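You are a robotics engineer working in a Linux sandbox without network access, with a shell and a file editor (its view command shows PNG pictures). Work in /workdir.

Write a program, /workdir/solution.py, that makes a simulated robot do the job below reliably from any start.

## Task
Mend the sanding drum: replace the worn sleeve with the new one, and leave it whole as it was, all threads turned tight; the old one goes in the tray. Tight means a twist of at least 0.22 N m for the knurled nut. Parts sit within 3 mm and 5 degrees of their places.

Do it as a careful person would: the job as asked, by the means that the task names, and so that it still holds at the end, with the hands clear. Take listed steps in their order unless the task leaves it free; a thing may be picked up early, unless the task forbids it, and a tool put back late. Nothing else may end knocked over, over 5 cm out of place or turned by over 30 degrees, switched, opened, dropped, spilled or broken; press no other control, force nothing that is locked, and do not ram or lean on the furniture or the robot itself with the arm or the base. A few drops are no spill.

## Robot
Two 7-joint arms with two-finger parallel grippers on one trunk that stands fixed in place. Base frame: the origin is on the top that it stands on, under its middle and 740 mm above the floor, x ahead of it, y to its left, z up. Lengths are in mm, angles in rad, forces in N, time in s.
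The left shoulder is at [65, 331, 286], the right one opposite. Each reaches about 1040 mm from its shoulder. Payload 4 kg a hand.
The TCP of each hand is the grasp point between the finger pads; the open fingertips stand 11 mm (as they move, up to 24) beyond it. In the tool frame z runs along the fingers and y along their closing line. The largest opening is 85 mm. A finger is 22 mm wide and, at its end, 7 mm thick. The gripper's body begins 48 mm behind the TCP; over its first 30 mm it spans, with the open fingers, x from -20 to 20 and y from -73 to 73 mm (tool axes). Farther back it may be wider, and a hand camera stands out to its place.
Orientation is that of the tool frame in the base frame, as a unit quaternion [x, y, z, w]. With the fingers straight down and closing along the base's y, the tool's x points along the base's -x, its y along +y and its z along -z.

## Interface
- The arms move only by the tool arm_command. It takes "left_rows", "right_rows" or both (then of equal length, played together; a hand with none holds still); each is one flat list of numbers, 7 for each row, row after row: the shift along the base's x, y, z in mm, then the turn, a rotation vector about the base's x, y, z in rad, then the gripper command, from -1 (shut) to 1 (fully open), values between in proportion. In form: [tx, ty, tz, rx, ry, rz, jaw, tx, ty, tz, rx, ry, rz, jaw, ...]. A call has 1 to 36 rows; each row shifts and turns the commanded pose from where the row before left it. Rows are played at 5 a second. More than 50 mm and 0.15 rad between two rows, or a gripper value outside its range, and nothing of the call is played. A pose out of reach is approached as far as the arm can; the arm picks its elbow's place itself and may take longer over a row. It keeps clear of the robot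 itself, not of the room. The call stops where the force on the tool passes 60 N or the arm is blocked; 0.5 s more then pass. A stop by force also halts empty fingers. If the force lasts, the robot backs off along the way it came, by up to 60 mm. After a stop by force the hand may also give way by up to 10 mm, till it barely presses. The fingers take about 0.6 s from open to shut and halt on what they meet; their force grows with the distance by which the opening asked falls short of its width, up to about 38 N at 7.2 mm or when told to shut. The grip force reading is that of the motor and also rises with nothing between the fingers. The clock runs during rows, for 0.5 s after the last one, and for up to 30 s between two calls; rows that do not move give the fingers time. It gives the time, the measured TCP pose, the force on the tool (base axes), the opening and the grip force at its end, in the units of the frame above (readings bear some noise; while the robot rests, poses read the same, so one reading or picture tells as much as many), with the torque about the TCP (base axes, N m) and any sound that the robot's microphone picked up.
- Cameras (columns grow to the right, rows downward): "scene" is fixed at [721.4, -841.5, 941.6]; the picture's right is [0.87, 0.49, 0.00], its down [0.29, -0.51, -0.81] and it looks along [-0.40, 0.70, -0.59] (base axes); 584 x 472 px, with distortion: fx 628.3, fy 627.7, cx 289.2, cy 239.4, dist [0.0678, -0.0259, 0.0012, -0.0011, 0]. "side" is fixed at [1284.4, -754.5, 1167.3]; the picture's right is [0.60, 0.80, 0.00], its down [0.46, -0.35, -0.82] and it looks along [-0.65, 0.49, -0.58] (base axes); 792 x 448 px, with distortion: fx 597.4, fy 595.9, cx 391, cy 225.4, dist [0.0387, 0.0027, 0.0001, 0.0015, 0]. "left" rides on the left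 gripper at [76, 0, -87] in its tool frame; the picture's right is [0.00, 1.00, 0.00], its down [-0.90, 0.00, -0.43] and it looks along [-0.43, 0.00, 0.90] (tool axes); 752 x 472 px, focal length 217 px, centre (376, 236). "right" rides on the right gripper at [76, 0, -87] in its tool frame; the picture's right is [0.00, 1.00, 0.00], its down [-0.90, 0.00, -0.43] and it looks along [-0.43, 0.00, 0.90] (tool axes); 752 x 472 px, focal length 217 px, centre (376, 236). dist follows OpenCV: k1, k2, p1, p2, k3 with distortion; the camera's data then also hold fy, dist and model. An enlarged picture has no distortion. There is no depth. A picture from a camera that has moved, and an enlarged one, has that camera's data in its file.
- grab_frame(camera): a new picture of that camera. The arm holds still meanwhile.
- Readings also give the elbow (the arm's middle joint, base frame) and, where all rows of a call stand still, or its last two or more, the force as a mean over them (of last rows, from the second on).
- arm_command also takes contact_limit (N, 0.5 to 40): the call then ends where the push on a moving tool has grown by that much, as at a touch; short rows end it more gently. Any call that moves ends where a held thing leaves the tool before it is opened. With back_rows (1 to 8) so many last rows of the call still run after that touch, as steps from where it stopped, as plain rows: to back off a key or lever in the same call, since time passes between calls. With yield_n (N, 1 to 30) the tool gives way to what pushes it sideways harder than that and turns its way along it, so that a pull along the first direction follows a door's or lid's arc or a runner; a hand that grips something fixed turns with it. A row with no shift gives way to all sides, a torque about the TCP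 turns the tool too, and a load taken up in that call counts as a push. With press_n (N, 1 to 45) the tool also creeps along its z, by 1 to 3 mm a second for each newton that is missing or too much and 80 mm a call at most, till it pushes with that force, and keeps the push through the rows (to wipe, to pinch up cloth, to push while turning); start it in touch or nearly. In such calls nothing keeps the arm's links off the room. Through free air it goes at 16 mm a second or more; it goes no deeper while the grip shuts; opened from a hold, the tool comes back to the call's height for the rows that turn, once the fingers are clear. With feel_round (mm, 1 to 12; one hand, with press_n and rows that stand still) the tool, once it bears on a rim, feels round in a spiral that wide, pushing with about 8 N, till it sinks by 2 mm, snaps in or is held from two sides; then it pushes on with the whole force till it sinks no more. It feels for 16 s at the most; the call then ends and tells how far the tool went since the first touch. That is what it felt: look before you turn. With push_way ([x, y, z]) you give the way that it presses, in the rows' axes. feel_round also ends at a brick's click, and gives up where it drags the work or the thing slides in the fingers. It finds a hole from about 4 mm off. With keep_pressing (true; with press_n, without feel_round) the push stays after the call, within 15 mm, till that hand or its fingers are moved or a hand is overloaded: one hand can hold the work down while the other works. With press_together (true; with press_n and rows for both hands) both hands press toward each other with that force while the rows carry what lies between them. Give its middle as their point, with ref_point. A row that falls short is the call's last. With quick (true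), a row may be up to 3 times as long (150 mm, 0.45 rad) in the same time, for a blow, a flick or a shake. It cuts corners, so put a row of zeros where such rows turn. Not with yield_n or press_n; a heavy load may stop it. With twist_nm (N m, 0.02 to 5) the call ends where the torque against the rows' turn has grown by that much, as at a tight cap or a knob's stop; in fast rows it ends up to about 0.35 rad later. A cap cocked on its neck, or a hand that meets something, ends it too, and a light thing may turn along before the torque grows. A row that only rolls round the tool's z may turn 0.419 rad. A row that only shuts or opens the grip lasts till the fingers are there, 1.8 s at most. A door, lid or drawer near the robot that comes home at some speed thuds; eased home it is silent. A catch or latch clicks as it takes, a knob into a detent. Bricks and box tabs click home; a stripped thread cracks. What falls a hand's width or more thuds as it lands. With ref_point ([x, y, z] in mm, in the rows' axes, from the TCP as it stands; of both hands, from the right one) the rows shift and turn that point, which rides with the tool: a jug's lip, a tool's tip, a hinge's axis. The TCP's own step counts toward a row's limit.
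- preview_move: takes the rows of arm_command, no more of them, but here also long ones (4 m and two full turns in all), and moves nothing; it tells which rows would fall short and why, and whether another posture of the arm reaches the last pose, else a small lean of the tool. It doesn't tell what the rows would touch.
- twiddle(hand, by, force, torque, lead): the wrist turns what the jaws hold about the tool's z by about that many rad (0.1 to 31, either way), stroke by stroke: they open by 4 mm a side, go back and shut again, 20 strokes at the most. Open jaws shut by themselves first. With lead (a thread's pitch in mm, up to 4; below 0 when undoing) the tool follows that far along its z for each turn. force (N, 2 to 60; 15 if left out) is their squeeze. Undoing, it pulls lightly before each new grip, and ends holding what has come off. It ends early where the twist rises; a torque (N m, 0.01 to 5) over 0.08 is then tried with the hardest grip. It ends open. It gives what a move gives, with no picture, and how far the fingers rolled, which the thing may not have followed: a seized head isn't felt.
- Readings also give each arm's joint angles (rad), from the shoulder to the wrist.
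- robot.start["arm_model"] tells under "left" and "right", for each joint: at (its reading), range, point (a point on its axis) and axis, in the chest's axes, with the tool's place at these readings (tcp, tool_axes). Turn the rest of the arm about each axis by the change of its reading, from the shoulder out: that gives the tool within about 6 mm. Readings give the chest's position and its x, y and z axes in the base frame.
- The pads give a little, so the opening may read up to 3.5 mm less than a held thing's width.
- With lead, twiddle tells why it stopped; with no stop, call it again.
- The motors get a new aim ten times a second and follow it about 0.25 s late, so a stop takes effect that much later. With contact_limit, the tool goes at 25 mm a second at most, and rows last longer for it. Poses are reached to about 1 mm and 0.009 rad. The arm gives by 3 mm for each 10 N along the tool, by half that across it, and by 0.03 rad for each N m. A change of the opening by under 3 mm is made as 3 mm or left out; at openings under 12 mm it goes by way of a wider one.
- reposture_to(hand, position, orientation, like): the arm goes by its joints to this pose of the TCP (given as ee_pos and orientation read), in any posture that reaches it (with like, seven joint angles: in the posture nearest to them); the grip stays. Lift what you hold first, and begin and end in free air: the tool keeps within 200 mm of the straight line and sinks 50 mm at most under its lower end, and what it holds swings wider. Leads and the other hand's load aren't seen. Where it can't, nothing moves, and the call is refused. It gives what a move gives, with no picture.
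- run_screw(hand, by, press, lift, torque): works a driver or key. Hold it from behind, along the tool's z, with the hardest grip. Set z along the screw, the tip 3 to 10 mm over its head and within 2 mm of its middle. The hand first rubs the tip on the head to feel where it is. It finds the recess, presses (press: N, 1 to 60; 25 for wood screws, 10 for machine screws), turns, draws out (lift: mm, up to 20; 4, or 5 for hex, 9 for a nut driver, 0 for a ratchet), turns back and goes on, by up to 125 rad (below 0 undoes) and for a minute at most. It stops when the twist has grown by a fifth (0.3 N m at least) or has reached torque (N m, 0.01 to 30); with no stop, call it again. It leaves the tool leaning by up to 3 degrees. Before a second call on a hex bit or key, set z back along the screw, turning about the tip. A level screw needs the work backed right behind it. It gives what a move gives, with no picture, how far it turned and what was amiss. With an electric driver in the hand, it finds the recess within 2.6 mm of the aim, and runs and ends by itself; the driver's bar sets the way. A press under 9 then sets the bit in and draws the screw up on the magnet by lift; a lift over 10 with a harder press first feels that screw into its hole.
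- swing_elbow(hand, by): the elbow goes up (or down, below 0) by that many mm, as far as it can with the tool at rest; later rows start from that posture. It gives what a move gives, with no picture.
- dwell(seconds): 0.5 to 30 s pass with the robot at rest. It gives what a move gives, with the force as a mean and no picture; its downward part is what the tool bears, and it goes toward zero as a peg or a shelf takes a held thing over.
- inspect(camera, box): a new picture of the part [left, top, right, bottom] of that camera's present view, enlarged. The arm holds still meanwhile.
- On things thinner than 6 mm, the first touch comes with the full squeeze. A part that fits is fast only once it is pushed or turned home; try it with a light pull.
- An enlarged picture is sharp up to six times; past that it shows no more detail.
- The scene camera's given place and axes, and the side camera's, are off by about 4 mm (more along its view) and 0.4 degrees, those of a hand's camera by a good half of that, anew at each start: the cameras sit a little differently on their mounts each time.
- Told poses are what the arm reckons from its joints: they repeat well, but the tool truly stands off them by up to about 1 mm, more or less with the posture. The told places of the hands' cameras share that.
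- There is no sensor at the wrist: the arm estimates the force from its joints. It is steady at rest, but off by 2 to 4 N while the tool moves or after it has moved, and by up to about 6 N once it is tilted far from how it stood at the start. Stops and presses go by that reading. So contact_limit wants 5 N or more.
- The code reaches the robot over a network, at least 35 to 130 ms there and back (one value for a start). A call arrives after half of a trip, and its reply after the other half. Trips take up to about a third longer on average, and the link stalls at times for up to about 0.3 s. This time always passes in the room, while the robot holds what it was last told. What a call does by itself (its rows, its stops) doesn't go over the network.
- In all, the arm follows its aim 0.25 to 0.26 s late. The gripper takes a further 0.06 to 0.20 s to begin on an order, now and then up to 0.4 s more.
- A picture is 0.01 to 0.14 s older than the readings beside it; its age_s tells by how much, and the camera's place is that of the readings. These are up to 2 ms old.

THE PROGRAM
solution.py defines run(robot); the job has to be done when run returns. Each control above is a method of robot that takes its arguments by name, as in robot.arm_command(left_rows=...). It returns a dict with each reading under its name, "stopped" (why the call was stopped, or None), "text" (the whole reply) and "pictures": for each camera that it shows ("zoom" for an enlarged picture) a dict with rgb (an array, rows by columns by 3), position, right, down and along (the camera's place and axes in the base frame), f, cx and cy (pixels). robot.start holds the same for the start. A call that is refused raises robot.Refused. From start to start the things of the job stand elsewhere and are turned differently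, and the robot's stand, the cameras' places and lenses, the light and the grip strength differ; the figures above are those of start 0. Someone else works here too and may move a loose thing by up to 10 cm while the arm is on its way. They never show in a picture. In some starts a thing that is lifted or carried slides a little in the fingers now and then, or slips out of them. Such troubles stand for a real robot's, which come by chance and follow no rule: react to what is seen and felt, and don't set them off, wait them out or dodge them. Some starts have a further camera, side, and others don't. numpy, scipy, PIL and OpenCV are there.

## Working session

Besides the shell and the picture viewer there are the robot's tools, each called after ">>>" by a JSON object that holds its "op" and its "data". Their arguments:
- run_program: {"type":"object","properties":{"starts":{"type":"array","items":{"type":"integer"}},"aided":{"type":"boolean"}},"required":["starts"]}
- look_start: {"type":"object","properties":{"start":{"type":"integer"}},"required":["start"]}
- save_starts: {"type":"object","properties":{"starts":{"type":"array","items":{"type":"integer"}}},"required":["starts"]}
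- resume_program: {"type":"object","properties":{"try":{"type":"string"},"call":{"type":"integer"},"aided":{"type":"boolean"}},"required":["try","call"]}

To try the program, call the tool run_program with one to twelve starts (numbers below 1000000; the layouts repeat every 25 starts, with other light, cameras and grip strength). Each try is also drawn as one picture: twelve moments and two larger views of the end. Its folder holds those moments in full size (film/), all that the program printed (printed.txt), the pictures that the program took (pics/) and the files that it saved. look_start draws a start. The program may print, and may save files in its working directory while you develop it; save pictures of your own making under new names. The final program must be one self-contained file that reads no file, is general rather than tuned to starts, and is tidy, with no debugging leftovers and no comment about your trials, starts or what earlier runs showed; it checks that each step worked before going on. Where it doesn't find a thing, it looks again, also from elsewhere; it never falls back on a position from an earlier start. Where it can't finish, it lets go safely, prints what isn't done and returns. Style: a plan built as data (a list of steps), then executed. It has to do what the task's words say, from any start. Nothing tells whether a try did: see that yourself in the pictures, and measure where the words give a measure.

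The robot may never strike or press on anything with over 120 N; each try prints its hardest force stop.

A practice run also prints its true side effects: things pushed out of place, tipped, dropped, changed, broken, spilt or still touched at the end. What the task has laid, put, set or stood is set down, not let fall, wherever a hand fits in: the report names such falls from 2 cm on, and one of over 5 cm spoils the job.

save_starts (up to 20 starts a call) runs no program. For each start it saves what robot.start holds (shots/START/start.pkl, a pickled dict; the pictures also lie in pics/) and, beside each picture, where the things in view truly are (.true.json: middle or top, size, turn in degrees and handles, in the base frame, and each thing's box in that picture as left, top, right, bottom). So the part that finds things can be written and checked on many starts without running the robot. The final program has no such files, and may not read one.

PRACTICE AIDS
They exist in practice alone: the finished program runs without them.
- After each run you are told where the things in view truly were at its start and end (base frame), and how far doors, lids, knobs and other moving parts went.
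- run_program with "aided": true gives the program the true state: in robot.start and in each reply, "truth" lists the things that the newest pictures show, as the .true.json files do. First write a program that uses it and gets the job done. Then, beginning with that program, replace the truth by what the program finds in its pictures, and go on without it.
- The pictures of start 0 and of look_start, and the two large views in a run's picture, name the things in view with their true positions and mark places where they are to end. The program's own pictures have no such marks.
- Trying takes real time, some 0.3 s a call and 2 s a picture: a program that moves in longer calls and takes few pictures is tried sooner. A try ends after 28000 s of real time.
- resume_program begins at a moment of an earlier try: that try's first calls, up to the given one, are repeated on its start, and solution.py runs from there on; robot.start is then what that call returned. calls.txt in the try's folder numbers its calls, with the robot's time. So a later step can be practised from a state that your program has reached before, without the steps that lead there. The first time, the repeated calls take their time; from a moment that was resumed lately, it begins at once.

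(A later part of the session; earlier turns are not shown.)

```bash
cd /workdir && cat src/b_see.py src/z_dev.py; cat ctx.sh seg.sh off.py
```

```text
# ---------------------------------------------------------------- seeing

def colour_cast(rgb):
    """The tint that a camera gives to grey things."""
    hsv = cv2.cvtColor(rgb, cv2.COLOR_RGB2HSV)
    grey = rgb[(hsv[..., 1] < 55) & (hsv[..., 2] > 30)].astype(float)
    if len(grey) < 500:
        return np.ones(3)
    return np.median(grey / grey.mean(1, keepdims=True), 0)


def likeness(rgb, colour):
    """From 0 to 1: how well each pixel has the named colour."""
    (hue_low, hue_high), (sat_low, sat_high) = COLOURS[colour]
    hue, sat, value = cv2.split(cv2.cvtColor(rgb, cv2.COLOR_RGB2HSV))
    hue = (hue + 60) % 360 - 60
    if colour == "brass":  # glare bleaches the metal
        glare = rgb[..., :2].min(-1) > 0.88
        hue, sat = np.where(glare, 45, hue), np.where(glare, 0.6, sat)
    margins = [(hue - hue_low) / 8, (hue_high - hue) / 8, (sat - sat_low) / 0.16,
               (sat_high - sat) / 0.16, (value - 0.08) / 0.06]
    return np.clip(np.min(margins, 0) + 0.5, 0, 1).astype(np.float32)


class View:
    """A picture together with its camera."""

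    def __init__(self, picture, cast, shift=0.0):
        self.position = np.array(picture["position"], float) + shift
        self.axes = np.array([picture[key] for key in ("right", "down", "along")], float)
        self.focal = np.array([picture["f"], picture.get("fy", picture["f"])], float)
        self.middle = np.array([picture["cx"], picture["cy"]], float)
        self.dist = picture.get("dist")
        self.rgb = cv2.GaussianBlur((picture["rgb"] / (255 * cast)).astype(np.float32), (0, 0), 0.7)
        self.size = np.array(self.rgb.shape[1::-1])
        self._patches = {}

    def _distort(self, xy):
        if self.dist is None:
            return xy
        k1, k2, p1, p2, k3 = self.dist
        x, y = xy[..., 0], xy[..., 1]
        r2 = np.minimum(x * x + y * y, 1.0)
        gain = 1 + r2 * (k1 + r2 * (k2 + r2 * k3))
        return np.stack([x * gain + 2 * p1 * x * y + p2 * (r2 + 2 * x * x),
                         y * gain + 2 * p2 * x * y + p1 * (r2 + 2 * y * y)], -1)

    def depth(self, points):
        return (points - self.position) @ self.axes[2]

    def project(self, points):
        local = (points - self.position) @ self.axes.T
        return self.middle + self.focal * self._distort(local[..., :2] / np.maximum(local[..., 2:], 1))

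    def shows(self, points):
        pixels = self.project(points)
        return (self.depth(points) > 20) & np.all((pixels > 1) & (pixels < self.size - 2), -1)

    def on_plane(self, pixel, z):
        """Where the ray through a pixel meets the level z, or None."""
        seen = (np.asarray(pixel) - self.middle) / self.focal
        ray = np.append(2 * seen - self._distort(seen), 1) @ self.axes
        if ray[2] > -0.1 or self.position[2] < z + 20:
            return None
        return self.position + ray * (z - self.position[2]) / ray[2]

    def sample(self, pixels):
        return cv2.remap(self.rgb, pixels.astype(np.float32), None, cv2.INTER_LINEAR,
                         borderMode=cv2.BORDER_REPLICATE)

    def patches(self, colour):
        """The convex outlines of all patches of a colour."""
        if colour not in self._patches:
            mask = likeness(self.rgb, colour) > 0.5
            found = outlines(mask)
            if colour == "red":  # from above, a sleeve is mostly its brown inside
                found += outlines(mask | (likeness(self.rgb, "tan") > 0.3), mask)
            self._patches[colour] = found
        return self._patches[colour]


def outlines(mask, seed=None):
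    """Convex outlines of the regions of a mask; with seed, of those that hold enough of it."""
    mask = cv2.morphologyEx(mask.astype(np.uint8), cv2.MORPH_CLOSE, np.ones((3, 3), np.uint8))
    count, labels, stats, _ = cv2.connectedComponentsWithStats(mask)
    found = []
    for label in sorted(range(1, count), key=lambda k: -stats[k, 4])[:40]:
        x, y, w, h, area = stats[label]
        region = labels[y:y + h, x:x + w] == label
        if area < 15 or min(w, h) < 4:
            continue
        if seed is None or seed[y:y + h, x:x + w][region].mean() > 0.12:
            found.append(hull(np.argwhere(region)[:, ::-1] + (x, y)))
    return [shape for shape in found if cv2.contourArea(shape) > 10]


def hull(pixels):
    return cv2.convexHull(np.asarray(pixels, np.float32))[:, 0]


def centroid(shape):
    moments = cv2.moments(shape)
    return np.array([moments["m10"], moments["m01"]]) / max(moments["m00"], 1e-6)


def rims(part, pose, count=16):
    """Points on the rims of a round part."""
    across = unit(np.cross(pose.axis, [1, 0, 0] if abs(pose.axis[0]) < 0.7 else [0, 1, 0]))
    angles = np.linspace(0, math.tau, count, endpoint=False)
    circle = np.outer(np.cos(angles), across) + np.outer(np.sin(angles), np.cross(pose.axis, across))
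    profile = KNURL if part is NUT and is_lying(pose) else part.profile
    return np.vstack([pose.centre + r * circle + h * pose.axis for r, h in profile])


def tray_corners(pose):
    """The tray's eight corners; its pose's axis is its long side."""
    frame = np.array([pose.axis, np.cross(UP, pose.axis), UP])
    signs = np.array([(a, b, c) for c in (-1, 1) for a, b in ((-1, -1), (1, -1), (1, 1), (-1, 1))])
    return pose.centre + (signs * TRAY_SIZE / 2) @ frame


def overlap(view, colour, points):
    """From 0 to 1: how well the outline of these points matches a patch of the colour."""
    if view.shows(points).mean() < 0.5 or view.depth(points).min() < 20:
        return 0.0
    shape = hull(view.project(points))
    area, best = cv2.contourArea(shape), 0.0
    for patch in view.patches(colour):
        patch_area = cv2.contourArea(patch)
        if 0.2 * area < patch_area < 5 * area:
            common = min(cv2.intersectConvexConvex(shape, patch)[0], area, patch_area)
            best = max(best, common / (area + patch_area - common))
    return best


def vacated(view, colour, points):
    """Whether the bare bench shows where a thing with this outline should be."""
    middle = points.mean(0)
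    inside = np.vstack([middle + share * (points - middle) for share in (0.4, 0.8)])
    bare = view.shows(inside) & (likeness(view.sample(view.project(inside)[None]), "bench")[0] > 0.5)
    return bare.mean() > 0.2 and overlap(view, colour, points) < 0.72


def guesses(view, colour, points_of, z, axes):
    """For each patch of the colour, the pose at height z that would look most like it."""
    for patch in view.patches(colour):
        middle = view.on_plane(centroid(patch), z)
        if middle is None or flat_distance(middle, (0, 0)) > 1000:
            continue
        options = []
        for axis in axes:
            points = points_of(Pose(middle, axis))
            drawn = view.on_plane(centroid(hull(view.project(points))), z)
            if drawn is not None:
                pose = Pose(2 * middle - drawn, axis)
                options.append((overlap(view, colour, points_of(pose)), pose))
        if options:
            score, pose = max(options, key=lambda option: option[0])
            if score > 0.4:
                yield pose


def spot(views, features, z, axes=(UP,), accept=None):
    """The pose at height z that the views agree on best, and how well (0 to 1).

    features are pairs of a colour and a function from a pose to the points of that colour.
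    The score is that of the second best view, which a drawing of the thing can't satisfy.
    """
    def scores(pose):
        shapes = [(colour, points_of(pose)) for colour, points_of in features]
        return sorted((np.mean([overlap(view, *shape) for shape in shapes]) for view in views),
                      reverse=True)

    def moved(pose, x):
        return Pose(pose.centre + [x[0], x[1], 0], turn(UP * x[2] / 50) @ pose.axis)

    poses = [pose for view in views for pose in guesses(view, *features[0], z, axes)
             if accept is None or accept(pose)]
    if not poses:
        return None, 0.0
    best = max(poses, key=lambda pose: np.sum(np.square(scores(pose)[:3])) + scores(pose)[:2][-1])
    fit = minimize(lambda x: -np.sum(np.square(scores(moved(best, x)))), np.zeros(3),
                   method="Nelder-Mead",
                   options={"initial_simplex": np.vstack([np.zeros(3), 4 * np.eye(3)]), "maxfev": 60})
    best = moved(best, fit.x)
    return best, scores(best)[:2][-1]


def silhouette(view, part, pose, count=96):
    """Points spread along a part's outline as the view has it, and the outward normals there."""
    points = rims(part, pose, 72)
    pixels = view.project(points)
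    order = cv2.convexHull(pixels.astype(np.float32), returnPoints=False)[:, 0]
    order = np.append(order, order[0])
    way = np.append(0, np.cumsum(np.linalg.norm(np.diff(pixels[order], axis=0), axis=1)))
    stops = np.linspace(0, way[-1], count, endpoint=False)
    points = np.column_stack([np.interp(stops, way, points[order, k]) for k in range(3)])
    pixels = view.project(points)
    tangents = np.roll(pixels, -1, 0) - np.roll(pixels, 1, 0)
    normals = tangents[:, ::-1] * [1, -1] / np.linalg.norm(tangents, axis=1, keepdims=True)
    outward = np.sign(np.sum(normals * (pixels - pixels.mean(0))))
    return points, normals * (-outward if part is NUT_BORE else outward)


def edge_gaps(view, colour, pixels, normals, reach, bright=False):
    """How far along each normal the colour, or its bright part, ends (pixels), and whether it does."""
    steps = np.arange(-int(reach) - 4, int(reach) + 5)
    strip = view.sample(pixels[:, None] + steps[:, None] * normals[:, None])
    like = likeness(strip, colour)
    if bright:
        like *= strip[..., 0]
        like /= max(np.median(like.max(1)), 0.1)
    inside = (like[:, :-8] + like[:, 1:-7] + like[:, 2:-6]) / 3
    outside = (like[:, 6:-2] + like[:, 7:-1] + like[:, 8:]) / 3
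    drop = np.clip(inside - outside, 0, 1)
    contrast = np.linalg.norm(strip[:, 5:-3] - strip[:, 3:-5], axis=2)
    strength = drop * np.sqrt(contrast)
    rows, best = np.arange(len(pixels)), np.clip(strength.argmax(1), 1, strength.shape[1] - 2)
    before, peak, after = (strength[rows, best + k] for k in (-1, 0, 1))
    between = np.clip((after - before) / np.maximum(2 * (2 * peak - before - after), 1e-6), -0.5, 0.5)
    return steps[4:-4][best] + between, drop[rows, best] > 0.25


def fit_outline(view, part, pose, slack, tilt_slack=0.0, reach=8.0):
    """Shift and tilt a part till its outline lies on the picture's edges.

    slack is how far the pose may be off along x, y and z.  Gives the pose, and the share
    of the outline that was found.
    """
    start, change, share = pose, np.zeros(7), 0.0
    bright = part.colour == "brass" and not is_lying(pose)  # the nut's side mirrors what is around
    swell = 0.25 * (part is NUT)  # its chamfer may look bright or dark, as the light falls
    stiffness = np.diag(1 / np.square(np.maximum([*slack, *[tilt_slack] * 3, swell], 1e-5)))
    for span in (reach, reach, reach * 0.7, reach / 2, reach / 3, 1.5, 1.0, 0.8):
        if view.depth(rims(part, pose)).min() < 20:
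            return start, 0.0
        points, normals = silhouette(view, part, pose)
        pixels = view.project(points)
        scale = view.focal[0] / view.depth(points)
        gaps, found = edge_gaps(view, part.colour, pixels + (change[6] * scale)[:, None] * normals,
                                normals, max(3, span * scale.mean()), bright)
        gaps, found = gaps / scale, found & view.shows(points)
        share = np.mean(found & (np.abs(gaps) < 0.6))
        pulls = np.column_stack([np.sum((view.project(points + 0.01 * e) - pixels) * normals, 1)
                                 for e in np.eye(3)]) / (0.01 * scale[:, None])
        slopes = np.column_stack([pulls, np.cross(points - pose.centre, pulls), np.ones(len(gaps))])
        step = np.zeros(7)
        for _ in range(5):
            weights = found / (1 + np.square((gaps - slopes @ step) / (span / 3))) ** 2
            weighted = slopes.T * weights / max(0.5, span / 3) ** 2
            step = np.linalg.solve(weighted @ slopes + stiffness, weighted @ gaps - stiffness @ change)
        change += step
        pose = Pose(start.centre + change[:3], turn(change[3:6]) @ start.axis)
    return pose, share


def fit_part(view, part, pose, slack):
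    """Like fit_outline; where the outline plainly shows the part to be askew, it is taken so."""
    found, share = fit_outline(view, part, pose, slack, 0.3 * is_lying(pose))
    was_askew = 0.1 < abs(pose.axis[2]) < 0.995
    if share < 0.85 or was_askew:
        askew, more = fit_outline(view, part, pose, (8, 8, 10), 0.3)
        plainly = share < 0.55 or abs(math.asin(askew.axis[2]) - math.pi / 2 * (not is_lying(pose))) > 0.1
        if more > share + (0 if was_askew else 0.15) and (plainly or was_askew):
            return askew, more
    return found, share


def shows_hub(view, pose):
    """Whether a slanting view shows the nut upside down: its bore then ends 5 mm above its rim."""
    bore, share = fit_outline(view, NUT_BORE, pose, (0.3, 0.3, 6), reach=4)
    return share > 0.6 and bore.centre[2] > pose.centre[2] + 2.7


# ---- development wrapper (not part of the final program)
import pickle, time, traceback
np.set_printoptions(precision=2, suppress=True, linewidth=220)
LOG = open('log.txt', 'w')
def log(*a):
    print(*a, file=LOG, flush=True)
_call = Hand.call
STATE = {'n': 0, 'truth': {}}
def call(self, control, **k):
    STATE['n'] += 1
    try:
        r = _call(self, control, **k)
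    except Setback as e:
        log('   !', e); raise
    h = self.name
    if control in ('grab_frame', 'inspect'):
        for c, p in r['pictures'].items():
            pickle.dump({'pic': {a: b for a, b in p.items() if a != 'rgb'}, 'tool': tuple(self.tool), 'shift': self.camera_shift, 'cast': self.cast, 'truth': r.get('truth')}, open(f"p{STATE['n']:03d}.pkl", 'wb'))
        ch = []
        for t in r.get('truth') or []:
            key = (t.get('centre', t.get('top')), t.get('tilt'), t['yaw'] if 'nut' in t['name'] else '')
            nm = t['name'] + ('_top' if 'top' in t else '')
            if STATE['truth'].get(nm) != key: ch.append((nm, *key))
            STATE['truth'][nm] = key
        log(f"{STATE['n']:4d} {control} {k.get('camera')}", ch or '')
    elif control == 'preview_move':
        if 'short' in r['text']: log('   !', r['text'][:200])
    else:
        extra = [x[:130] for x in r['text'].split('\n') if not x.startswith(('left_', 'right_', 'chest', 'clock', 'right joints', 'left joints', 'stops so far', 'head'))]
        opts = {a: b for a, b in k.items() if a not in ('hand', 'position', 'orientation', 'like') and not a.endswith('_rows')}
        t = self.tool
        log(f"{STATE['n']:4d} t={r['clock']:.1f} {control[:7]} {h[0]} p={t.point} yaw={math.degrees(yaw_of(t)):.0f} tilt={math.degrees(angle_between(-t.frame[:,2],UP)):.1f} w={r[h+'_width']} g={r[h+'_gripper_force']} F={r[h+'_contact_force']} Tz={r[h+'_ft_torque'][2]} j3={r[h+'_joint angles'][2]:.1f}", opts or '', extra or '')
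    return r
Hand.call = call
_fit = fit_outline
def fit_outline(view, part, pose, *a, **k):
    p, s = _fit(view, part, pose, *a, **k)
    log(f"        fit {part.name}: {p.centre} d={p.centre - pose.centre} tilt={np.degrees(p.axis[:2])} share={s:.2f}")
    return p, s
_spot = spot
def spot(views, features, *a, **k):
    p, s = _spot(views, features, *a, **k)
    log(f"        spot {features[0][0]} in {len(views)}: {p and p.centre} {p and p.axis} score={s:.2f}")
    return p, s
def traced(name, show=None):
    f = getattr(Job, name)
    def g(self, *a, **k):
        t0 = time.process_time()
        log(f"  > {name}", *[x.name for x in a if isinstance(x, Part)])
        r = f(self, *a, **k)
        if show: log(f"  < {name}", show(self, r), f'cpu {time.process_time()-t0:.1f}')
        return r
    setattr(Job, name, g)
traced('measure_hold', lambda s, r: (s.load[1].centre, np.degrees(s.load[1].axis[:2])))
traced('lift', lambda s, r: (s.load[1].centre, np.degrees(s.load[1].axis[:2]), 'bias', np.ravel(s.load[2])))
traced('whereabouts', lambda s, r: (r.centre, r.axis))
traced('plan_grip', lambda s, r: (r[0] and np.degrees(r[0].axis[0]), r[1] and np.degrees(yaw_of(r[1]))))
traced('twist_nut', lambda s, r: r)
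traced('free_place', lambda s, r: r.centre)
traced('turning_place', lambda s, r: r); traced('stand_up'); traced('turn_quarter'); traced('recover'); traced('fetch'); traced('put_down_anyhow')
_print = print
_run = run
def run(robot):
    global print
    def print(*a, **k):
        if not str(a[0]).startswith('Done'): _print(*a, **k)
        if 'file' not in k: _print('##', *a, file=LOG, flush=True)
    t0 = time.time()
    _init = Job.__init__
    def init(self, r): _init(self, r); STATE['job'] = self
    Job.__init__ = init
    try:
        _run(robot)
    except Exception:
        print(traceback.format_exc())
    j = STATE['job']
    log('drum', j.drum, 'yaw', round(j.drum_yaw, 2), 'cam', j.hand.camera_shift)
    if j.bench is not None:
        b = j.bench; im = np.zeros((*b.to_edge.shape, 3), np.uint8); im[b.to_edge > 0] = 70; im[b.bare_around > 0] = (150, 110, 70); im[b.bare_around > 55] = (100, 200, 100); im[b.to_unknown < 0] = (0, 0, 255)
        cv2.imwrite('bench.png', cv2.resize(im[::-1, ::-1], None, fx=3, fy=3, interpolation=cv2.INTER_NEAREST))
        pickle.dump({'bench': b.__dict__, 'drum': j.drum, 'yaw': j.drum_yaw, 'tray': tuple(j.tray), 'poses': {p.name: tuple(q) for p, q in j.poses.items()}, 'hand': j.hand.name,
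                     'readings': {k: v for k, v in j.hand.readings.items() if k not in ('pictures', 'truth')},
                     'start': {**robot.start, 'truth': None, 'pictures': {k: {**v, 'rgb': v['rgb'][::8, ::8]} for k, v in robot.start['pictures'].items()}}}, open('state.pkl', 'wb'))
#!/bin/sh
# ctx.sh run nth-setback before after
n=$(grep -n "## Setback" runs/$1/log.txt | sed -n "$2p" | cut -d: -f1)
sed -n "$((n-$3)),$((n+$4))p" runs/$1/log.txt | sed -e 's/arm_com/arm/; s/repostu/rep/; s/ j3=[-0-9.]*//; s/np.float64//g; s/array//g' | cut -c1-${5:-190}
#!/bin/sh
# seg.sh run from-call to-call [width]
awk -v a=$2 -v b=$3 '{if($1 ~ /^[0-9]+$/) n=$1} n>=a && n<=b' runs/$1/log.txt | sed -e 's/arm_com/arm/; s/repostu/rep/; s/ j3=[-0-9.]*//; s/np.float64//g; s/array//g; s/the force on the tool changed by as much as was asked.*/TOUCH/; s/contact_limit/cl/' | tr -s ' ' | cut -c1-${4:-190}
exec(open('/workdir/dv.py').read())
class FakeRobot:
    class Refused(Exception): pass
def load_job(run):
    s=pickle.load(open(f'/workdir/runs/{run}/state.pkl','rb'))
    r=FakeRobot(); r.start=s['start']
    j=Job(r)
    j.hands[0].readings.update(s['readings'])
    j.hand=j.worker=[h for h in j.hands if h.name==s['hand']][0]
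    j.hand.aim=j.hand.tool
    b=j.bench=Bench.__new__(Bench); j.bench.__dict__.update(s['bench'])
    if hasattr(b,'top'):
        b.to_edge=depth_in(b.top)
        b.to_walls=90+depth_in(convex_mask(np.vstack([GRID[b.top],[p['position'] for p in r.start['pictures'].values()]])))
    j.drum,j.drum_yaw,j.tray=s['drum'],s['yaw'],Pose(*s['tray'])
    P={p.name:p for p in (NUT,RING,WORN,NEW)}
    j.poses={P[k]:Pose(*v) for k,v in s['poses'].items()}
    return j
RUNS=[f'024_start{n}' for n in (0,1,2,3,4,6,9,10,12,13,14,15)]
def rebuild(j,run):
    L=open(f'runs/{run}/log.txt').read().split('## Done')[0].split('\n')
    ns=[int(l.split()[0]) for l in L if 'grab_frame left' in l or 'grab_frame right' in l]
    j.bench=Bench([getview(run,n)[0] for n in ns],j.drum,j.obstacles(),[p['position'] for p in j.robot.start['pictures'].values()])
```

```bash
cd /workdir && grep -n "## Setback" runs/038_start91/log.txt | cut -c1-160; ./ctx.sh 038_start91 1 22 50 170; ls runs/038_start91 runs/038_start91/film | head -40 | tr '\n' ' '
```

```text
89:## Setback while trying to set the nut aside: the right hand lost its load.
250:## Setback while trying to put the nut back: the nut was out of reach.
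272:## Setback while trying to put the nut back: no free way was found.
290:## Setback while trying to put the nut back: the nut was out of reach.
306:## Setback while trying to put the nut back: the nut was out of reach.
322:## Setback while trying to put the nut back: the nut was out of reach.
338:## Setback while trying to put the nut back: the nut was out of reach.
354:## Setback while trying to put the nut back: the nut was out of reach.
370:## Setback while trying to put the nut back: the nut was out of reach.
  54 t=120.0 arm r p=[150.2 180.  178.6] yaw=57 tilt=0.5 w=36.0 g=32.7 F=[1.6, 3.8, -0.1] Tz=-0.11  
  55 t=122.9 arm r p=[149.5 179.1 178.3] yaw=-57 tilt=0.2 w=50.0 g=0.1 F=[-0.8, 1.7, 0.0] Tz=0.05  
  56 t=125.7 arm r p=[150.2 180.2 180. ] yaw=57 tilt=0.5 w=36.0 g=32.2 F=[1.7, 2.2, 1.1] Tz=0.01  
  57 t=128.3 arm r p=[149.5 179.7 179. ] yaw=-57 tilt=0.1 w=50.0 g=0.0 F=[1.2, 0.6, -1.3] Tz=-0.1  
  58 t=130.9 arm r p=[150.1 179.9 179.6] yaw=57 tilt=0.2 w=35.6 g=32.5 F=[1.2, 4.2, 0.6] Tz=-0.09  
  59 t=133.5 arm r p=[149.2 178.8 180.4] yaw=-57 tilt=0.1 w=50.4 g=0.1 F=[-1.1, 0.0, -0.8] Tz=-0.12  
  60 t=136.3 arm r p=[150.5 180.3 180.8] yaw=57 tilt=0.5 w=34.8 g=32.9 F=[1.4, 2.4, -0.1] Tz=-0.11  
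  61 t=139.0 arm r p=[149.6 179.5 180. ] yaw=-57 tilt=0.1 w=50.4 g=0.0 F=[0.5, 1.0, -0.6] Tz=0.06  
  62 inspect right [('knurled nut', [150.0, 180.0, 163.0], 0, -17.0)]
        fit nut: [149.47 179.05 163.09] d=[-0.16 -0.13  0.24] tilt=[ 0. -0.] share=0.94
  63 t=141.9 arm r p=[149.9 179.5 181.8] yaw=57 tilt=0.2 w=34.8 g=31.4 F=[-0.7, 3.1, 0.7] Tz=0.03  
  64 t=143.2 arm r p=[149.5 179.5 188.6] yaw=57 tilt=0.2 w=34.8 g=31.2 F=[-0.9, 2.1, 0.9] Tz=-0.09 {'contact_limit': 7} 
  > lift nut
  65 inspect right [('knurled nut', [150.0, 180.0, 171.0], 0, 100.0)]
        fit nut: [149.01 178.39 169.9 ] d=[-0.51 -1.16 -1.2 ] tilt=[1.65 1.59] share=0.95
        fit nut's bore: [149.05 178.46 170.2 ] d=[0.05 0.07 0.3 ] tilt=[1.26 0.98] share=0.97
  66 t=144.3 arm r p=[149.7 178.7 205.7] yaw=57 tilt=0.0 w=34.8 g=31.4 F=[-0.2, 0.0, -1.0] Tz=-0.06  
  < lift (([ 0. ,  0. , 17.5]), ([ 0., -0.]), 'bias', ([-1.16,  0.  ,  0.9 ,  0.03,  0.  ,  0.  ])) cpu 0.1
## Done: undo the nut.
  > free_place nut
  < free_place [ 20.  140.    8.5] cpu 0.1
  67 t=148.0 rep r p=[ 63.8 156.  200.7] yaw=4 tilt=1.2 w=0.0 g=26.3 F=[-0.2, 1.8, -0.6] Tz=0.03  ['heard: thud', 'stopped (right hand): the held thing left the tool; the
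## Setback while trying to set the nut aside: the right hand lost its load.
  > recover
  68 t=149.0 arm r p=[ 64.4 156.2 200.6] yaw=4 tilt=1.2 w=14.0 g=0.1 F=[0.9, 2.0, -0.4] Tz=-0.02  
  69 t=149.8 arm r p=[ 64.4 156.  204.9] yaw=4 tilt=1.2 w=14.0 g=0.1 F=[1.2, 1.8, -1.6] Tz=-0.12  
  > whereabouts nut
  70 t=151.2 rep r p=[ 63.5 155.6 300.1] yaw=4 tilt=0.3 w=14.0 g=0.0 F=[0.9, 0.7, -0.5] Tz=-0.02  
  71 grab_frame right [('knurled nut', [-30.0, 341.0, 9.0], 180, 33.0)]
  72 t=155.2 rep r p=[ 63.4 156.  299.9] yaw=67 tilt=0.2 w=14.0 g=0.0 F=[-1.4, 1.1, -0.5] Tz=-0.2  
  73 grab_frame right 
        spot brass in 2: [-31.44 337.94   8.5 ] [0. 0. 1.] score=0.72
        spot brass in 2: [-30.25 333.99  18.  ] [0.11 0.99 0.  ] score=0.69
        spot brass in 2: None None score=0.00
        spot brass in 2: None None score=0.00
        spot brass in 2: None None score=0.00
  74 inspect right 
        fit nut: [-30.33 338.53   8.49] d=[ 1.12  0.6  -0.01] tilt=[-0.  0.] share=0.68
        fit nut: [-30.91 338.87   7.  ] d=[ 0.53  0.94 -1.5 ] tilt=[0.74 1.18] share=0.68
  75 inspect right 
        fit nut: [-29.97 332.03  18.  ] d=[ 0.27 -1.96  0.  ] tilt=[16.24 53.46] share=0.44
        fit nut: [-29.16 331.34  20.03] d=[ 1.09 -2.65  2.03] tilt=[16.14 53.56] share=0.44
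  < whereabouts (([-30.33, 338.53,   8.49]), ([-0.,  0.,  1.])) cpu 0.4
## Done: set the nut aside.
  > whereabouts ring
  < whereabouts (([149.64, 179.17, 139.  ]), ([0., 0., 1.])) cpu 0.0
  > free_place ring
  < free_place [ 20. 120.   6.] cpu 0.4
  > plan_grip ring
  < plan_grip ((0.0), (0.0)) cpu 0.0
  76 t=157.7 arm r p=[ 63.3 155.9 299.9] yaw=67 tilt=0.2 w=74.0 g=0.0 F=[-1.4, 1.1, -0.5] Tz=-0.2  
  77 t=161.3 rep r p=[149.7 179.2 204.7] yaw=-0 tilt=0.2 w=74.0 g=0.2 F=[-2.1, 0.5, 1.8] Tz=0.12  
  78 inspect right 
        fit ring: [149.88 178.98 138.95] d=[ 0.24 -0.19 -0.05] tilt=[-0.  0.] share=1.00
  79 t=162.2 arm r p=[149.7 179.3 204.9] yaw=-0 tilt=0.2 w=74.0 g=0.1 F=[-2.1, 0.5, 1.8] Tz=0.12  
  80 t=164.8 arm r p=[150.  179.  155.9] yaw=-0 tilt=0.2 w=74.0 g=0.1 F=[0.0, 1.3, 0.8] Tz=0.05 {'contact_limit': 9} 
  81 t=166.3 arm r p=[150.1 179.5 156.3] yaw=-0 tilt=0.3 w=58.0 g=33.0 F=[-0.8, 3.8, 0.0] Tz=0.05  
  > lift ring
  82 inspect right [('guide ring', [150.0, 179.0, 139.0], 1, '')]
        fit ring: [149.48 178.56 139.18] d=[-0.4  -1.01  0.23] tilt=[-0.15 -0.43] share=0.96
  83 t=167.8 arm r p=[150.1 178.9 202.2] yaw=-0 tilt=0.2 w=58.0 g=32.5 F=[0.9, -0.6, -1.7] Tz=-0.04  
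  < lift (([-0.19,  0.  , 17.35]), ([-0.11, -0.  ]), 'bias', ([-0.4 ,  0.  , -0.23, -0.  ,  0.  ,  0.  ])) cpu 0.0
  > free_place ring
  < free_place [ 20. 120.   6.] cpu 0.4
  84 t=171.2 rep r p=[ 19.5 119.6 201.6] yaw=60 tilt=0.1 w=58.0 g=32.6 F=[0.6, 1.1, 0.2] Tz=-0.04  
  85 grab_frame right [('rubber core', [150.0, 180.0, 96.0], 0, ''), ('guide ring', [20.0, 120.0, 185.0], 0, '')]
  86 t=172.9 arm r p=[ 20.  120.1  68.7] yaw=60 tilt=0.1 w=58.0 g=32.7 F=[1.5, 1.3, 0.6] Tz=0.05  
  87 t=176.4 arm r p=[ 20.2 120.   23.5] yaw=60 tilt=0.1 w=58.0 g=32.6 F=[0.6, 1.9, 0.6] Tz=0.02 {'contact_limit': 7.0} ["stopped in row 13 (right hand): the force on the
  88 t=177.4 arm r p=[ 20.3 120.   23.4] yaw=60 tilt=0.1 w=74.0 g=0.1 F=[0.7, 2.2, 0.2] Tz=0.03  
  89 t=178.6 arm r p=[ 20.  120.1  68.5] yaw=60 tilt=0.1 w=74.0 g=0.1 F=[-1.7, 1.4, 0.3] Tz=-0.07  
  90 inspect right [('guide ring', [20.0, 120.0, 6.0], 0, '')]
        fit ring: [ 19.92 119.35   5.82] d=[-0.08 -0.65 -0.18] tilt=[-0. -0.] share=1.00
## Done: set the ring aside.
runs/038_start91: bench.png calls.txt film film.png log.txt p003.pkl p006.pkl p008.pkl p013.pkl p015.pkl p017.pkl p021.pkl p036.pkl p049.pkl p062.pkl p065.pkl p071.pkl p073.pkl p074.pkl p075.pkl p078.pkl p082.pkl p085.pkl p090.pkl p094.pkl p098.pkl p104.pkl p109.pkl p114.pkl p117.pkl p119.pkl p123.pkl p129.pkl p136.pkl p138.pkl p140.pkl p144.pkl p149.pkl p154.pkl 
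```

View /workdir/runs/038_start91/film.png

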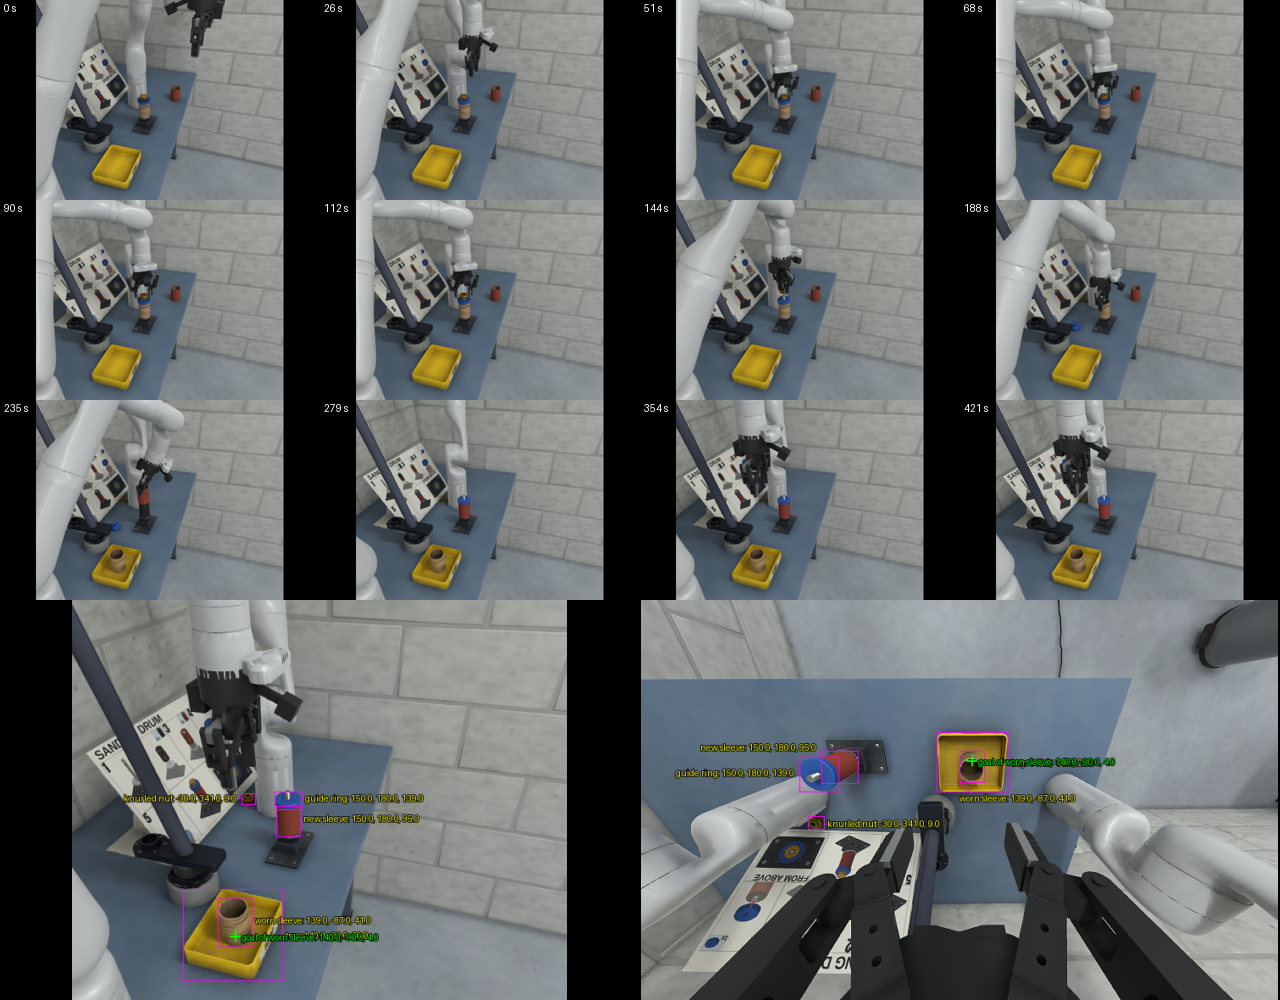

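```bash
cd /workdir && ./ctx.sh 038_start91 2 18 40 170
```

```text
 153 t=271.5 arm r p=[149.4 180.1 205.4] yaw=0 tilt=0.3 w=74.0 g=0.1 F=[2.4, 0.7, -1.2] Tz=-0.05  
 154 inspect right [('guide ring', [150.0, 180.0, 139.0], 0, '')]
        fit ring: [149.7  179.61 138.83] d=[ 0.06  0.44 -0.17] tilt=[-0.  0.] share=1.00
## Done: put the ring back.
  > whereabouts nut
  < whereabouts (([-30.33, 338.53,   8.49]), ([-0.,  0.,  1.])) cpu 0.0
  > plan_grip nut
  < plan_grip (None, None) cpu 0.1
  > fetch nut
  > free_place nut
  < free_place [ 20.  140.    8.5] cpu 0.1
 155 t=273.5 rep r p=[159.9  59.7 282.4] yaw=0 tilt=0.3 w=74.0 g=0.1 F=[-0.8, 1.0, 1.6] Tz=-0.19  
 156 t=275.2 rep r p=[170.  -60.8 360. ] yaw=0 tilt=0.3 w=74.0 g=0.0 F=[0.2, 3.4, 0.1] Tz=-0.17  
 157 t=279.3 rep r p=[  30.5 -118.3  960.5] yaw=80 tilt=82.7 w=74.0 g=0.0 F=[-0.9, 2.8, 3.0] Tz=-0.43  
 158 t=283.6 rep l p=[170.5  60.  359.6] yaw=0 tilt=0.3 w=85.2 g=0.1 F=[2.1, 0.7, 0.6] Tz=0.22  
  > plan_grip nut
  < plan_grip (None, None) cpu 0.0
  > fetch nut
## Setback while trying to put the nut back: the nut was out of reach.
  > recover
 159 t=287.8 rep l p=[167.7 145.5 960.7] yaw=-42 tilt=82.6 w=85.2 g=0.0 F=[2.9, -3.0, -3.3] Tz=-0.09  
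 160 t=292.0 rep r p=[170.2 -60.  359.6] yaw=-0 tilt=0.2 w=74.0 g=0.0 F=[1.7, 1.0, -0.2] Tz=0.09  
  > whereabouts nut
  < whereabouts (([-30.33, 338.53,   8.49]), ([-0.,  0.,  1.])) cpu 0.0
  > plan_grip nut
  < plan_grip ((-19.646597171486896), (-129.03949081350905)) cpu 0.3
 161 t=293.4 arm r p=[170.  -60.  359.7] yaw=0 tilt=0.2 w=50.0 g=0.0 F=[1.6, 1.0, -0.2] Tz=0.09  
 162 t=297.4 rep r p=[102.6  72.4 359.4] yaw=77 tilt=6.6 w=50.0 g=0.0 F=[0.3, 1.2, -2.2] Tz=-0.17  
 163 t=301.4 rep r p=[ 35.9 205.3 360.1] yaw=154 tilt=13.0 w=50.0 g=0.0 F=[-1.7, 0.4, 1.2] Tz=0.0  
 164 t=305.7 rep r p=[-31.2 337.5 359.4] yaw=-129 tilt=19.9 w=50.0 g=0.0 F=[-0.2, 1.6, -1.0] Tz=-0.26  
   ! right hand would fall short: row 1, 2, 3, 4, 5, 6 (row 1: the arm would meet the other arm; short by 8.0 mm and 0.0 rad; no clear posture reaches the last pose from 
   ! right hand would fall short: row 1, 2, 3, 4, 5, 6 (row 1: the arm would meet the other arm; short by 8.0 mm and 0.0 rad; no clear posture reaches the last pose from 
   ! right hand would fall short: row 1, 2, 3, 4, 5, 6 (row 1: the arm would meet the other arm; short by 8.0 mm and 0.0 rad; no clear posture reaches the last pose from 
   ! right hand would fall short: row 1, 2, 3, 4, 5, 6 (row 1: the arm would meet the other arm; short by 8.0 mm and 0.0 rad; no clear posture reaches the last pose from 
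   ! right hand would fall short: row 1, 2, 3, 4, 5, 6 (row 1: the arm would meet the other arm; short by 8.0 mm and 0.0 rad; no clear posture reaches the last pose from 
   ! right hand would fall short: row 1, 2, 3, 4, 5, 6 (row 1: the arm would meet the other arm; short by 8.0 mm and 0.0 rad; no clear posture reaches the last pose from 
   ! right hand would fall short: row 1, 2, 3, 4, 5, 6 (row 1: the arm would meet the other arm; short by 8.0 mm and 0.0 rad; no clear posture reaches the last pose from 
   ! right hand would fall short: row 1, 2, 3, 4, 5, 6 (row 1: the arm would meet the other arm; short by 8.0 mm and 0.0 rad; no clear posture reaches the last pose from 
   ! right hand would fall short: row 1, 2, 3, 4, 5, 6 (row 1: the arm would meet the other arm; short by 8.0 mm and 0.0 rad; no clear posture reaches the last pose from 
   ! right hand would fall short: row 1, 2, 3, 4, 5, 6 (row 1: the arm would meet the other arm; short by 8.0 mm and 0.0 rad; no clear posture reaches the last pose from 
## Setback while trying to put the nut back: no free way was found.
  > recover
 175 t=308.2 arm r p=[-31.3 337.5 359.5] yaw=-129 tilt=19.9 w=64.0 g=0.0 F=[0.0, 1.0, 0.2] Tz=-0.12  
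  > whereabouts nut
  < whereabouts (([-30.33, 338.53,   8.49]), ([-0.,  0.,  1.])) cpu 0.0
  > plan_grip nut
  < plan_grip (None, None) cpu 0.0
  > fetch nut
  > free_place nut
  < free_place [ 20.  120.    8.5] cpu 0.6
 176 t=313.4 rep r p=[ -2.5 185.6 360.4] yaw=154 tilt=13.3 w=64.0 g=0.1 F=[1.5, 1.1, 1.1] Tz=-0.16  
 177 t=317.4 rep r p=[ 64.7  52.8 359.7] yaw=77 tilt=6.7 w=64.0 g=0.0 F=[-1.6, 1.7, 1.3] Tz=-0.01  
 178 t=321.0 rep r p=[170.4 -59.7 360.4] yaw=0 tilt=0.2 w=64.0 g=0.1 F=[-1.3, 1.2, 1.1] Tz=-0.07  
 179 t=325.1 rep r p=[  30.5 -118.6  960.7] yaw=80 tilt=82.4 w=64.0 g=0.1 F=[-1.4, 4.4, 0.3] Tz=-0.48  
 180 t=329.2 rep l p=[170.   59.6 359.9] yaw=0 tilt=0.0 w=85.2 g=0.0 F=[1.4, -1.7, 0.8] Tz=0.09  
  > plan_grip nut
  < plan_grip (None, None) cpu 0.0
  > fetch nut
## Setback while trying to put the nut back: the nut was out of reach.
```

```bash
cd /workdir && grep -n "## Setback" runs/038_start87/log.txt | cut -c1-160; ./ctx.sh 038_start87 1 26 45 175
```

```text
92:## Setback while trying to set the nut aside: the right hand lost its load.
254:## Setback while trying to put the nut back: the right hand lost its load.
315:## Setback while trying to put the nut back: the nut didn't go on.
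342:## Setback while trying to put the nut back: the nut is not in its place.
  52 t=111.8 arm r p=[150.3  80.  179. ] yaw=-57 tilt=0.2 w=50.2 g=0.0 F=[0.2, 0.9, 2.0] Tz=-0.15  
  53 t=114.5 arm r p=[150.   80.1 179.5] yaw=58 tilt=0.0 w=35.3 g=26.9 F=[-2.8, 2.7, 0.1] Tz=-0.02  
  54 t=117.3 arm r p=[150.4  80.1 179.4] yaw=-57 tilt=0.1 w=49.8 g=0.0 F=[-1.2, 0.6, -0.2] Tz=0.12  
  55 t=120.1 arm r p=[149.9  80.2 180.2] yaw=58 tilt=0.1 w=35.0 g=26.5 F=[-4.6, 0.9, 0.4] Tz=0.08  
  56 t=122.9 arm r p=[150.7  79.7 180.4] yaw=-57 tilt=0.1 w=50.5 g=0.0 F=[-0.3, 1.2, -0.5] Tz=-0.08  
  57 t=125.5 arm r p=[150.   80.2 180.9] yaw=57 tilt=0.3 w=35.7 g=27.0 F=[-2.9, 3.3, -0.2] Tz=0.34  
  58 t=128.1 arm r p=[150.8  79.6 180.9] yaw=-57 tilt=0.1 w=50.2 g=0.0 F=[0.1, 1.3, 0.8] Tz=0.09  
  59 t=130.8 arm r p=[149.9  80.3 181.9] yaw=57 tilt=0.3 w=36.1 g=27.0 F=[-0.9, 3.4, 2.0] Tz=0.23  
  60 t=133.4 arm r p=[150.8  80.  181.5] yaw=-57 tilt=0.2 w=50.5 g=0.0 F=[-0.8, 1.3, 0.9] Tz=0.05  
  61 t=136.2 arm r p=[149.7  79.9 182.2] yaw=57 tilt=0.3 w=36.1 g=27.3 F=[-3.3, 1.0, 0.1] Tz=-0.02  
  62 t=137.5 arm r p=[149.7  80.  182.2] yaw=57 tilt=0.3 w=36.1 g=27.2 F=[-1.2, 1.1, -0.1] Tz=0.02 {'contact_limit': 7} ["stopped in row 4 (right hand): the force on the tool 
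  63 t=140.1 arm r p=[150.8  80.  181.2] yaw=-57 tilt=0.1 w=50.5 g=0.1 F=[0.1, 0.8, 0.3] Tz=0.06  
  64 inspect right [('knurled nut', [150.0, 80.0, 164.0], 0, -4.0)]
        fit nut: [150.55  79.61 163.66] d=[-0.23 -0.15  0.01] tilt=[-0. -0.] share=0.96
  65 t=143.0 arm r p=[150.1  80.1 182.1] yaw=57 tilt=0.3 w=35.7 g=26.9 F=[-1.8, 0.1, 2.1] Tz=0.1  
  66 t=144.4 arm r p=[150.5  79.7 188.6] yaw=57 tilt=0.1 w=35.7 g=26.4 F=[-1.5, 1.8, -1.4] Tz=0.12 {'contact_limit': 7} 
  > lift nut
  67 inspect right [('knurled nut', [151.0, 80.0, 170.0], 0, 110.0)]
        fit nut: [150.97  78.9  169.59] d=[ 0.44 -0.82 -1.51] tilt=[1.41 1.38] share=0.95
        fit nut's bore: [151.1   79.13 170.14] d=[0.12 0.23 0.56] tilt=[1.04 0.75] share=1.00
  68 t=145.5 arm r p=[150.3  79.5 205.5] yaw=57 tilt=0.1 w=35.7 g=26.8 F=[-0.8, 1.5, -0.1] Tz=0.08  
  < lift (([ 0. ,  0. , 17.5]), ([-0.,  0.]), 'bias', ([-0.19,  0.  ,  0.96,  0.02,  0.  ,  0.  ])) cpu 0.1
## Done: undo the nut.
  > free_place nut
  < free_place [180.  220.    8.5] cpu 0.1
  69 t=147.1 rep r p=[162.9 128.8 206.4] yaw=57 tilt=1.4 w=0.0 g=21.7 F=[-0.5, 0.3, 1.5] Tz=-0.03  ['heard: thud, thud', 'stopped (right hand): the held thing left the tool; t
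## Setback while trying to set the nut aside: the right hand lost its load.
  > recover
  70 t=148.1 arm r p=[162.9 128.6 206.3] yaw=57 tilt=1.3 w=14.1 g=0.1 F=[-0.7, 0.3, 1.1] Tz=-0.03  
  > whereabouts nut
  71 t=149.6 rep r p=[162.8 128.8 300.7] yaw=57 tilt=0.2 w=14.1 g=0.0 F=[-0.9, 0.6, -0.1] Tz=-0.03  
  72 grab_frame right [('knurled nut', [129.0, 240.0, 9.0], 0, -113.0)]
  73 t=153.7 rep r p=[162.9 128.8 299.8] yaw=120 tilt=0.0 w=14.1 g=0.1 F=[-0.2, 0.8, 0.0] Tz=0.08  
  74 grab_frame right 
        spot brass in 2: [127.22 240.58   8.5 ] [0. 0. 1.] score=0.88
        spot brass in 2: [  6.44 194.26  18.  ] [-0.98  0.22  0.  ] score=0.63
        spot brass in 2: None None score=0.00
        spot brass in 2: None None score=0.00
        spot brass in 2: None None score=0.00
  75 inspect right 
        fit nut: [128.27 239.8    8.51] d=[ 1.04 -0.78  0.01] tilt=[ 0. -0.] share=0.99
  < whereabouts (([128.27, 239.8 ,   8.51]), ([ 0., -0.,  1.])) cpu 0.3
## Done: set the nut aside.
  > whereabouts ring
  < whereabouts (([150.77,  79.76, 139.  ]), ([0., 0., 1.])) cpu 0.0
  > free_place ring
  < free_place [180. -40.   6.] cpu 0.2
  > plan_grip ring
  < plan_grip ((0.0), (0.0)) cpu 0.1
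  76 t=155.8 arm r p=[162.9 128.8 299.6] yaw=120 tilt=0.0 w=74.1 g=0.1 F=[-0.2, 0.7, 0.0] Tz=0.08  
  77 t=159.7 rep r p=[157.  104.4 252. ] yaw=60 tilt=0.1 w=74.1 g=0.0 F=[0.1, 1.7, 0.7] Tz=0.05  
  78 t=163.4 rep r p=[150.7  79.7 205.1] yaw=0 tilt=0.1 w=74.1 g=0.0 F=[-1.3, 1.4, 1.2] Tz=0.05  
  79 inspect right 
        fit ring: [150.75  79.81 138.97] d=[-0.03  0.06 -0.03] tilt=[-0.  0.] share=1.00
  80 t=164.4 arm r p=[150.8  79.8 205. ] yaw=0 tilt=0.1 w=74.1 g=0.1 F=[-1.1, 1.6, 1.0] Tz=0.05  
  81 t=166.9 arm r p=[150.9  80.3 156. ] yaw=0 tilt=0.2 w=74.1 g=0.0 F=[-1.0, 0.7, 1.7] Tz=0.21 {'contact_limit': 9} 
  82 t=168.6 arm r p=[150.9  79.8 155.9] yaw=0 tilt=0.2 w=58.1 g=26.7 F=[-0.9, 0.1, 1.6] Tz=0.23  
  > lift ring
  83 inspect right [('guide ring', [150.0, 80.0, 139.0], 1, '')]
        fit ring: [150.47  79.62 139.23] d=[-0.27 -0.14  0.26] tilt=[-0.45 -0.72] share=0.97
  84 t=170.1 arm r p=[150.8  79.7 202.6] yaw=0 tilt=0.1 w=58.1 g=27.0 F=[-0.6, 1.2, -1.2] Tz=-0.07  
  < lift (([-0.12, -0.  , 16.93]), ([-0.11,  0.  ]), 'bias', ([-0.27,  0.  , -0.26, -0.01,  0.  ,  0.  ])) cpu 0.0
  > free_place ring
  < free_place [180. -40.   6.] cpu 0.2
  85 t=174.4 rep r p=[180.2 -39.8 201.7] yaw=-75 tilt=0.3 w=58.1 g=26.7 F=[-0.2, 1.8, 0.5] Tz=0.04  
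  86 grab_frame right [('rubber core', [150.0, 80.0, 96.0], 0, ''), ('guide ring', [180.0, -38.0, 185.0], 1, '')]
  87 t=176.1 arm r p=[180.  -40.4  68. ] yaw=-75 tilt=0.3 w=58.1 g=26.9 F=[-0.8, 0.6, 0.2] Tz=0.06  
  88 t=179.5 arm r p=[180.  -40.3  22.9] yaw=-75 tilt=0.2 w=58.1 g=26.9 F=[-0.5, 0.6, 2.8] Tz=-0.1 {'contact_limit': 7.0} ["stopped in row 13 (right hand): the force on the to
  89 t=180.7 arm r p=[180.  -40.2  22.8] yaw=-75 tilt=0.2 w=74.1 g=0.0 F=[-0.5, 1.0, 2.0] Tz=-0.1  
  90 t=181.8 arm r p=[180.2 -40.4  67.9] yaw=-75 tilt=0.3 w=74.1 g=0.1 F=[0.1, 1.0, 0.3] Tz=-0.18  
  91 inspect right [('guide ring', [180.0, -39.0, 6.0], 0, '')]
        fit ring: [180.67 -38.61   5.99] d=[ 0.67  1.39 -0.01] tilt=[-0.  0.] share=1.00
```

```bash
cd /workdir && grep -n "## Setback" runs/038_start95/log.txt | cut -c1-160; ./ctx.sh 038_start95 1 14 22 175
```

```text
205:## Setback while trying to put the ring back: the ring is not in the fingers.
        fit new sleeve: [  99.24 -130.92   94.54] d=[ 0.05  0.2  -0.46] tilt=[-0.  0.] share=0.91
## Done: fit the new sleeve.
  > whereabouts ring
  < whereabouts (([ 220.56, -180.56,    6.02]), ([-0.,  0.,  1.])) cpu 0.0
  > plan_grip ring
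  < plan_grip ((0.0), (-5.721679232801858)) cpu 0.0
 135 t=232.6 rep l p=[ 220.2 -181.   204.5] yaw=-6 tilt=0.2 w=74.1 g=0.1 F=[-0.7, -0.1, -0.6] Tz=-0.02  
 136 grab_frame left 
 137 t=234.2 arm l p=[ 220.9 -180.5   67.9] yaw=-6 tilt=0.2 w=74.1 g=0.1 F=[1.7, 2.5, 1.3] Tz=0.05  
 138 inspect left 
        fit ring: [ 220.27 -180.72    6.12] d=[-0.28 -0.15  0.1 ] tilt=[-0.  0.] share=1.00
 139 t=235.1 arm l p=[ 220.7 -180.6   68.4] yaw=-6 tilt=0.1 w=74.1 g=0.1 F=[1.9, 2.3, 1.0] Tz=0.05  
 140 t=237.4 arm l p=[ 220.1 -180.6   22.4] yaw=-6 tilt=0.1 w=74.1 g=0.0 F=[1.7, 1.9, 0.3] Tz=0.03 {'contact_limit': 9} 
 141 t=238.8 arm l p=[ 220.1 -180.7   24.3] yaw=-6 tilt=0.1 w=0.0 g=29.6 F=[1.1, 2.8, 3.2] Tz=-0.08  
## Setback while trying to put the ring back: the ring is not in the fingers.
  > recover
 142 t=239.7 arm l p=[ 219.9 -181.8   24.8] yaw=-6 tilt=0.2 w=13.6 g=0.1 F=[0.9, 1.2, 3.4] Tz=-0.08  
 143 t=242.9 arm l p=[ 220.6 -181.1  205.6] yaw=-6 tilt=0.2 w=13.9 g=0.0 F=[1.4, 1.6, -0.8] Tz=-0.17  
  > whereabouts ring
 145 t=244.3 arm l p=[ 219.8 -179.9  300.4] yaw=-6 tilt=0.2 w=13.9 g=0.0 F=[0.2, 0.3, -0.1] Tz=-0.01  
 146 grab_frame left [('guide ring', [292.0, -147.0, 6.0], 0, '')]
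 147 t=248.3 rep l p=[ 220.7 -180.6  299.5] yaw=57 tilt=0.1 w=13.9 g=0.0 F=[1.8, 1.3, 0.0] Tz=-0.03  
 148 grab_frame left 
        spot blue in 2: [ 292.02 -148.35    6.  ] [0. 0. 1.] score=0.92
        spot blue in 2: [ 471.45 -597.46   29.  ] [-0.66  0.76  0.  ] score=0.00
        spot blue in 2: None None score=0.00
        spot blue in 2: None None score=0.00
        spot blue in 2: None None score=0.00
 149 inspect left 
        fit ring: [ 291.54 -149.71    6.01] d=[-0.48 -1.36  0.01] tilt=[-0.  0.] share=1.00
  < whereabouts (([ 291.54, -149.71,    6.01]), ([-0.,  0.,  1.])) cpu 0.2
  > plan_grip ring
  < plan_grip ((0.0), (-161.73906315178485)) cpu 0.0
 150 t=250.0 arm l p=[ 220.7 -180.6  299.5] yaw=57 tilt=0.1 w=74.8 g=0.0 F=[1.8, 1.5, 0.1] Tz=-0.01  
 151 t=254.5 rep l p=[ 243.9 -170.2  267.9] yaw=-16 tilt=0.1 w=74.8 g=0.1 F=[2.8, 2.1, 0.4] Tz=0.01  
 152 t=259.1 rep l p=[ 268.4 -159.8  236.3] yaw=-89 tilt=0.1 w=74.8 g=0.0 F=[-0.9, 1.6, 0.1] Tz=-0.16  
 153 t=263.6 rep l p=[ 291.4 -149.8  204.5] yaw=-161 tilt=0.3 w=74.8 g=0.0 F=[1.4, 1.2, 1.2] Tz=0.08  
```

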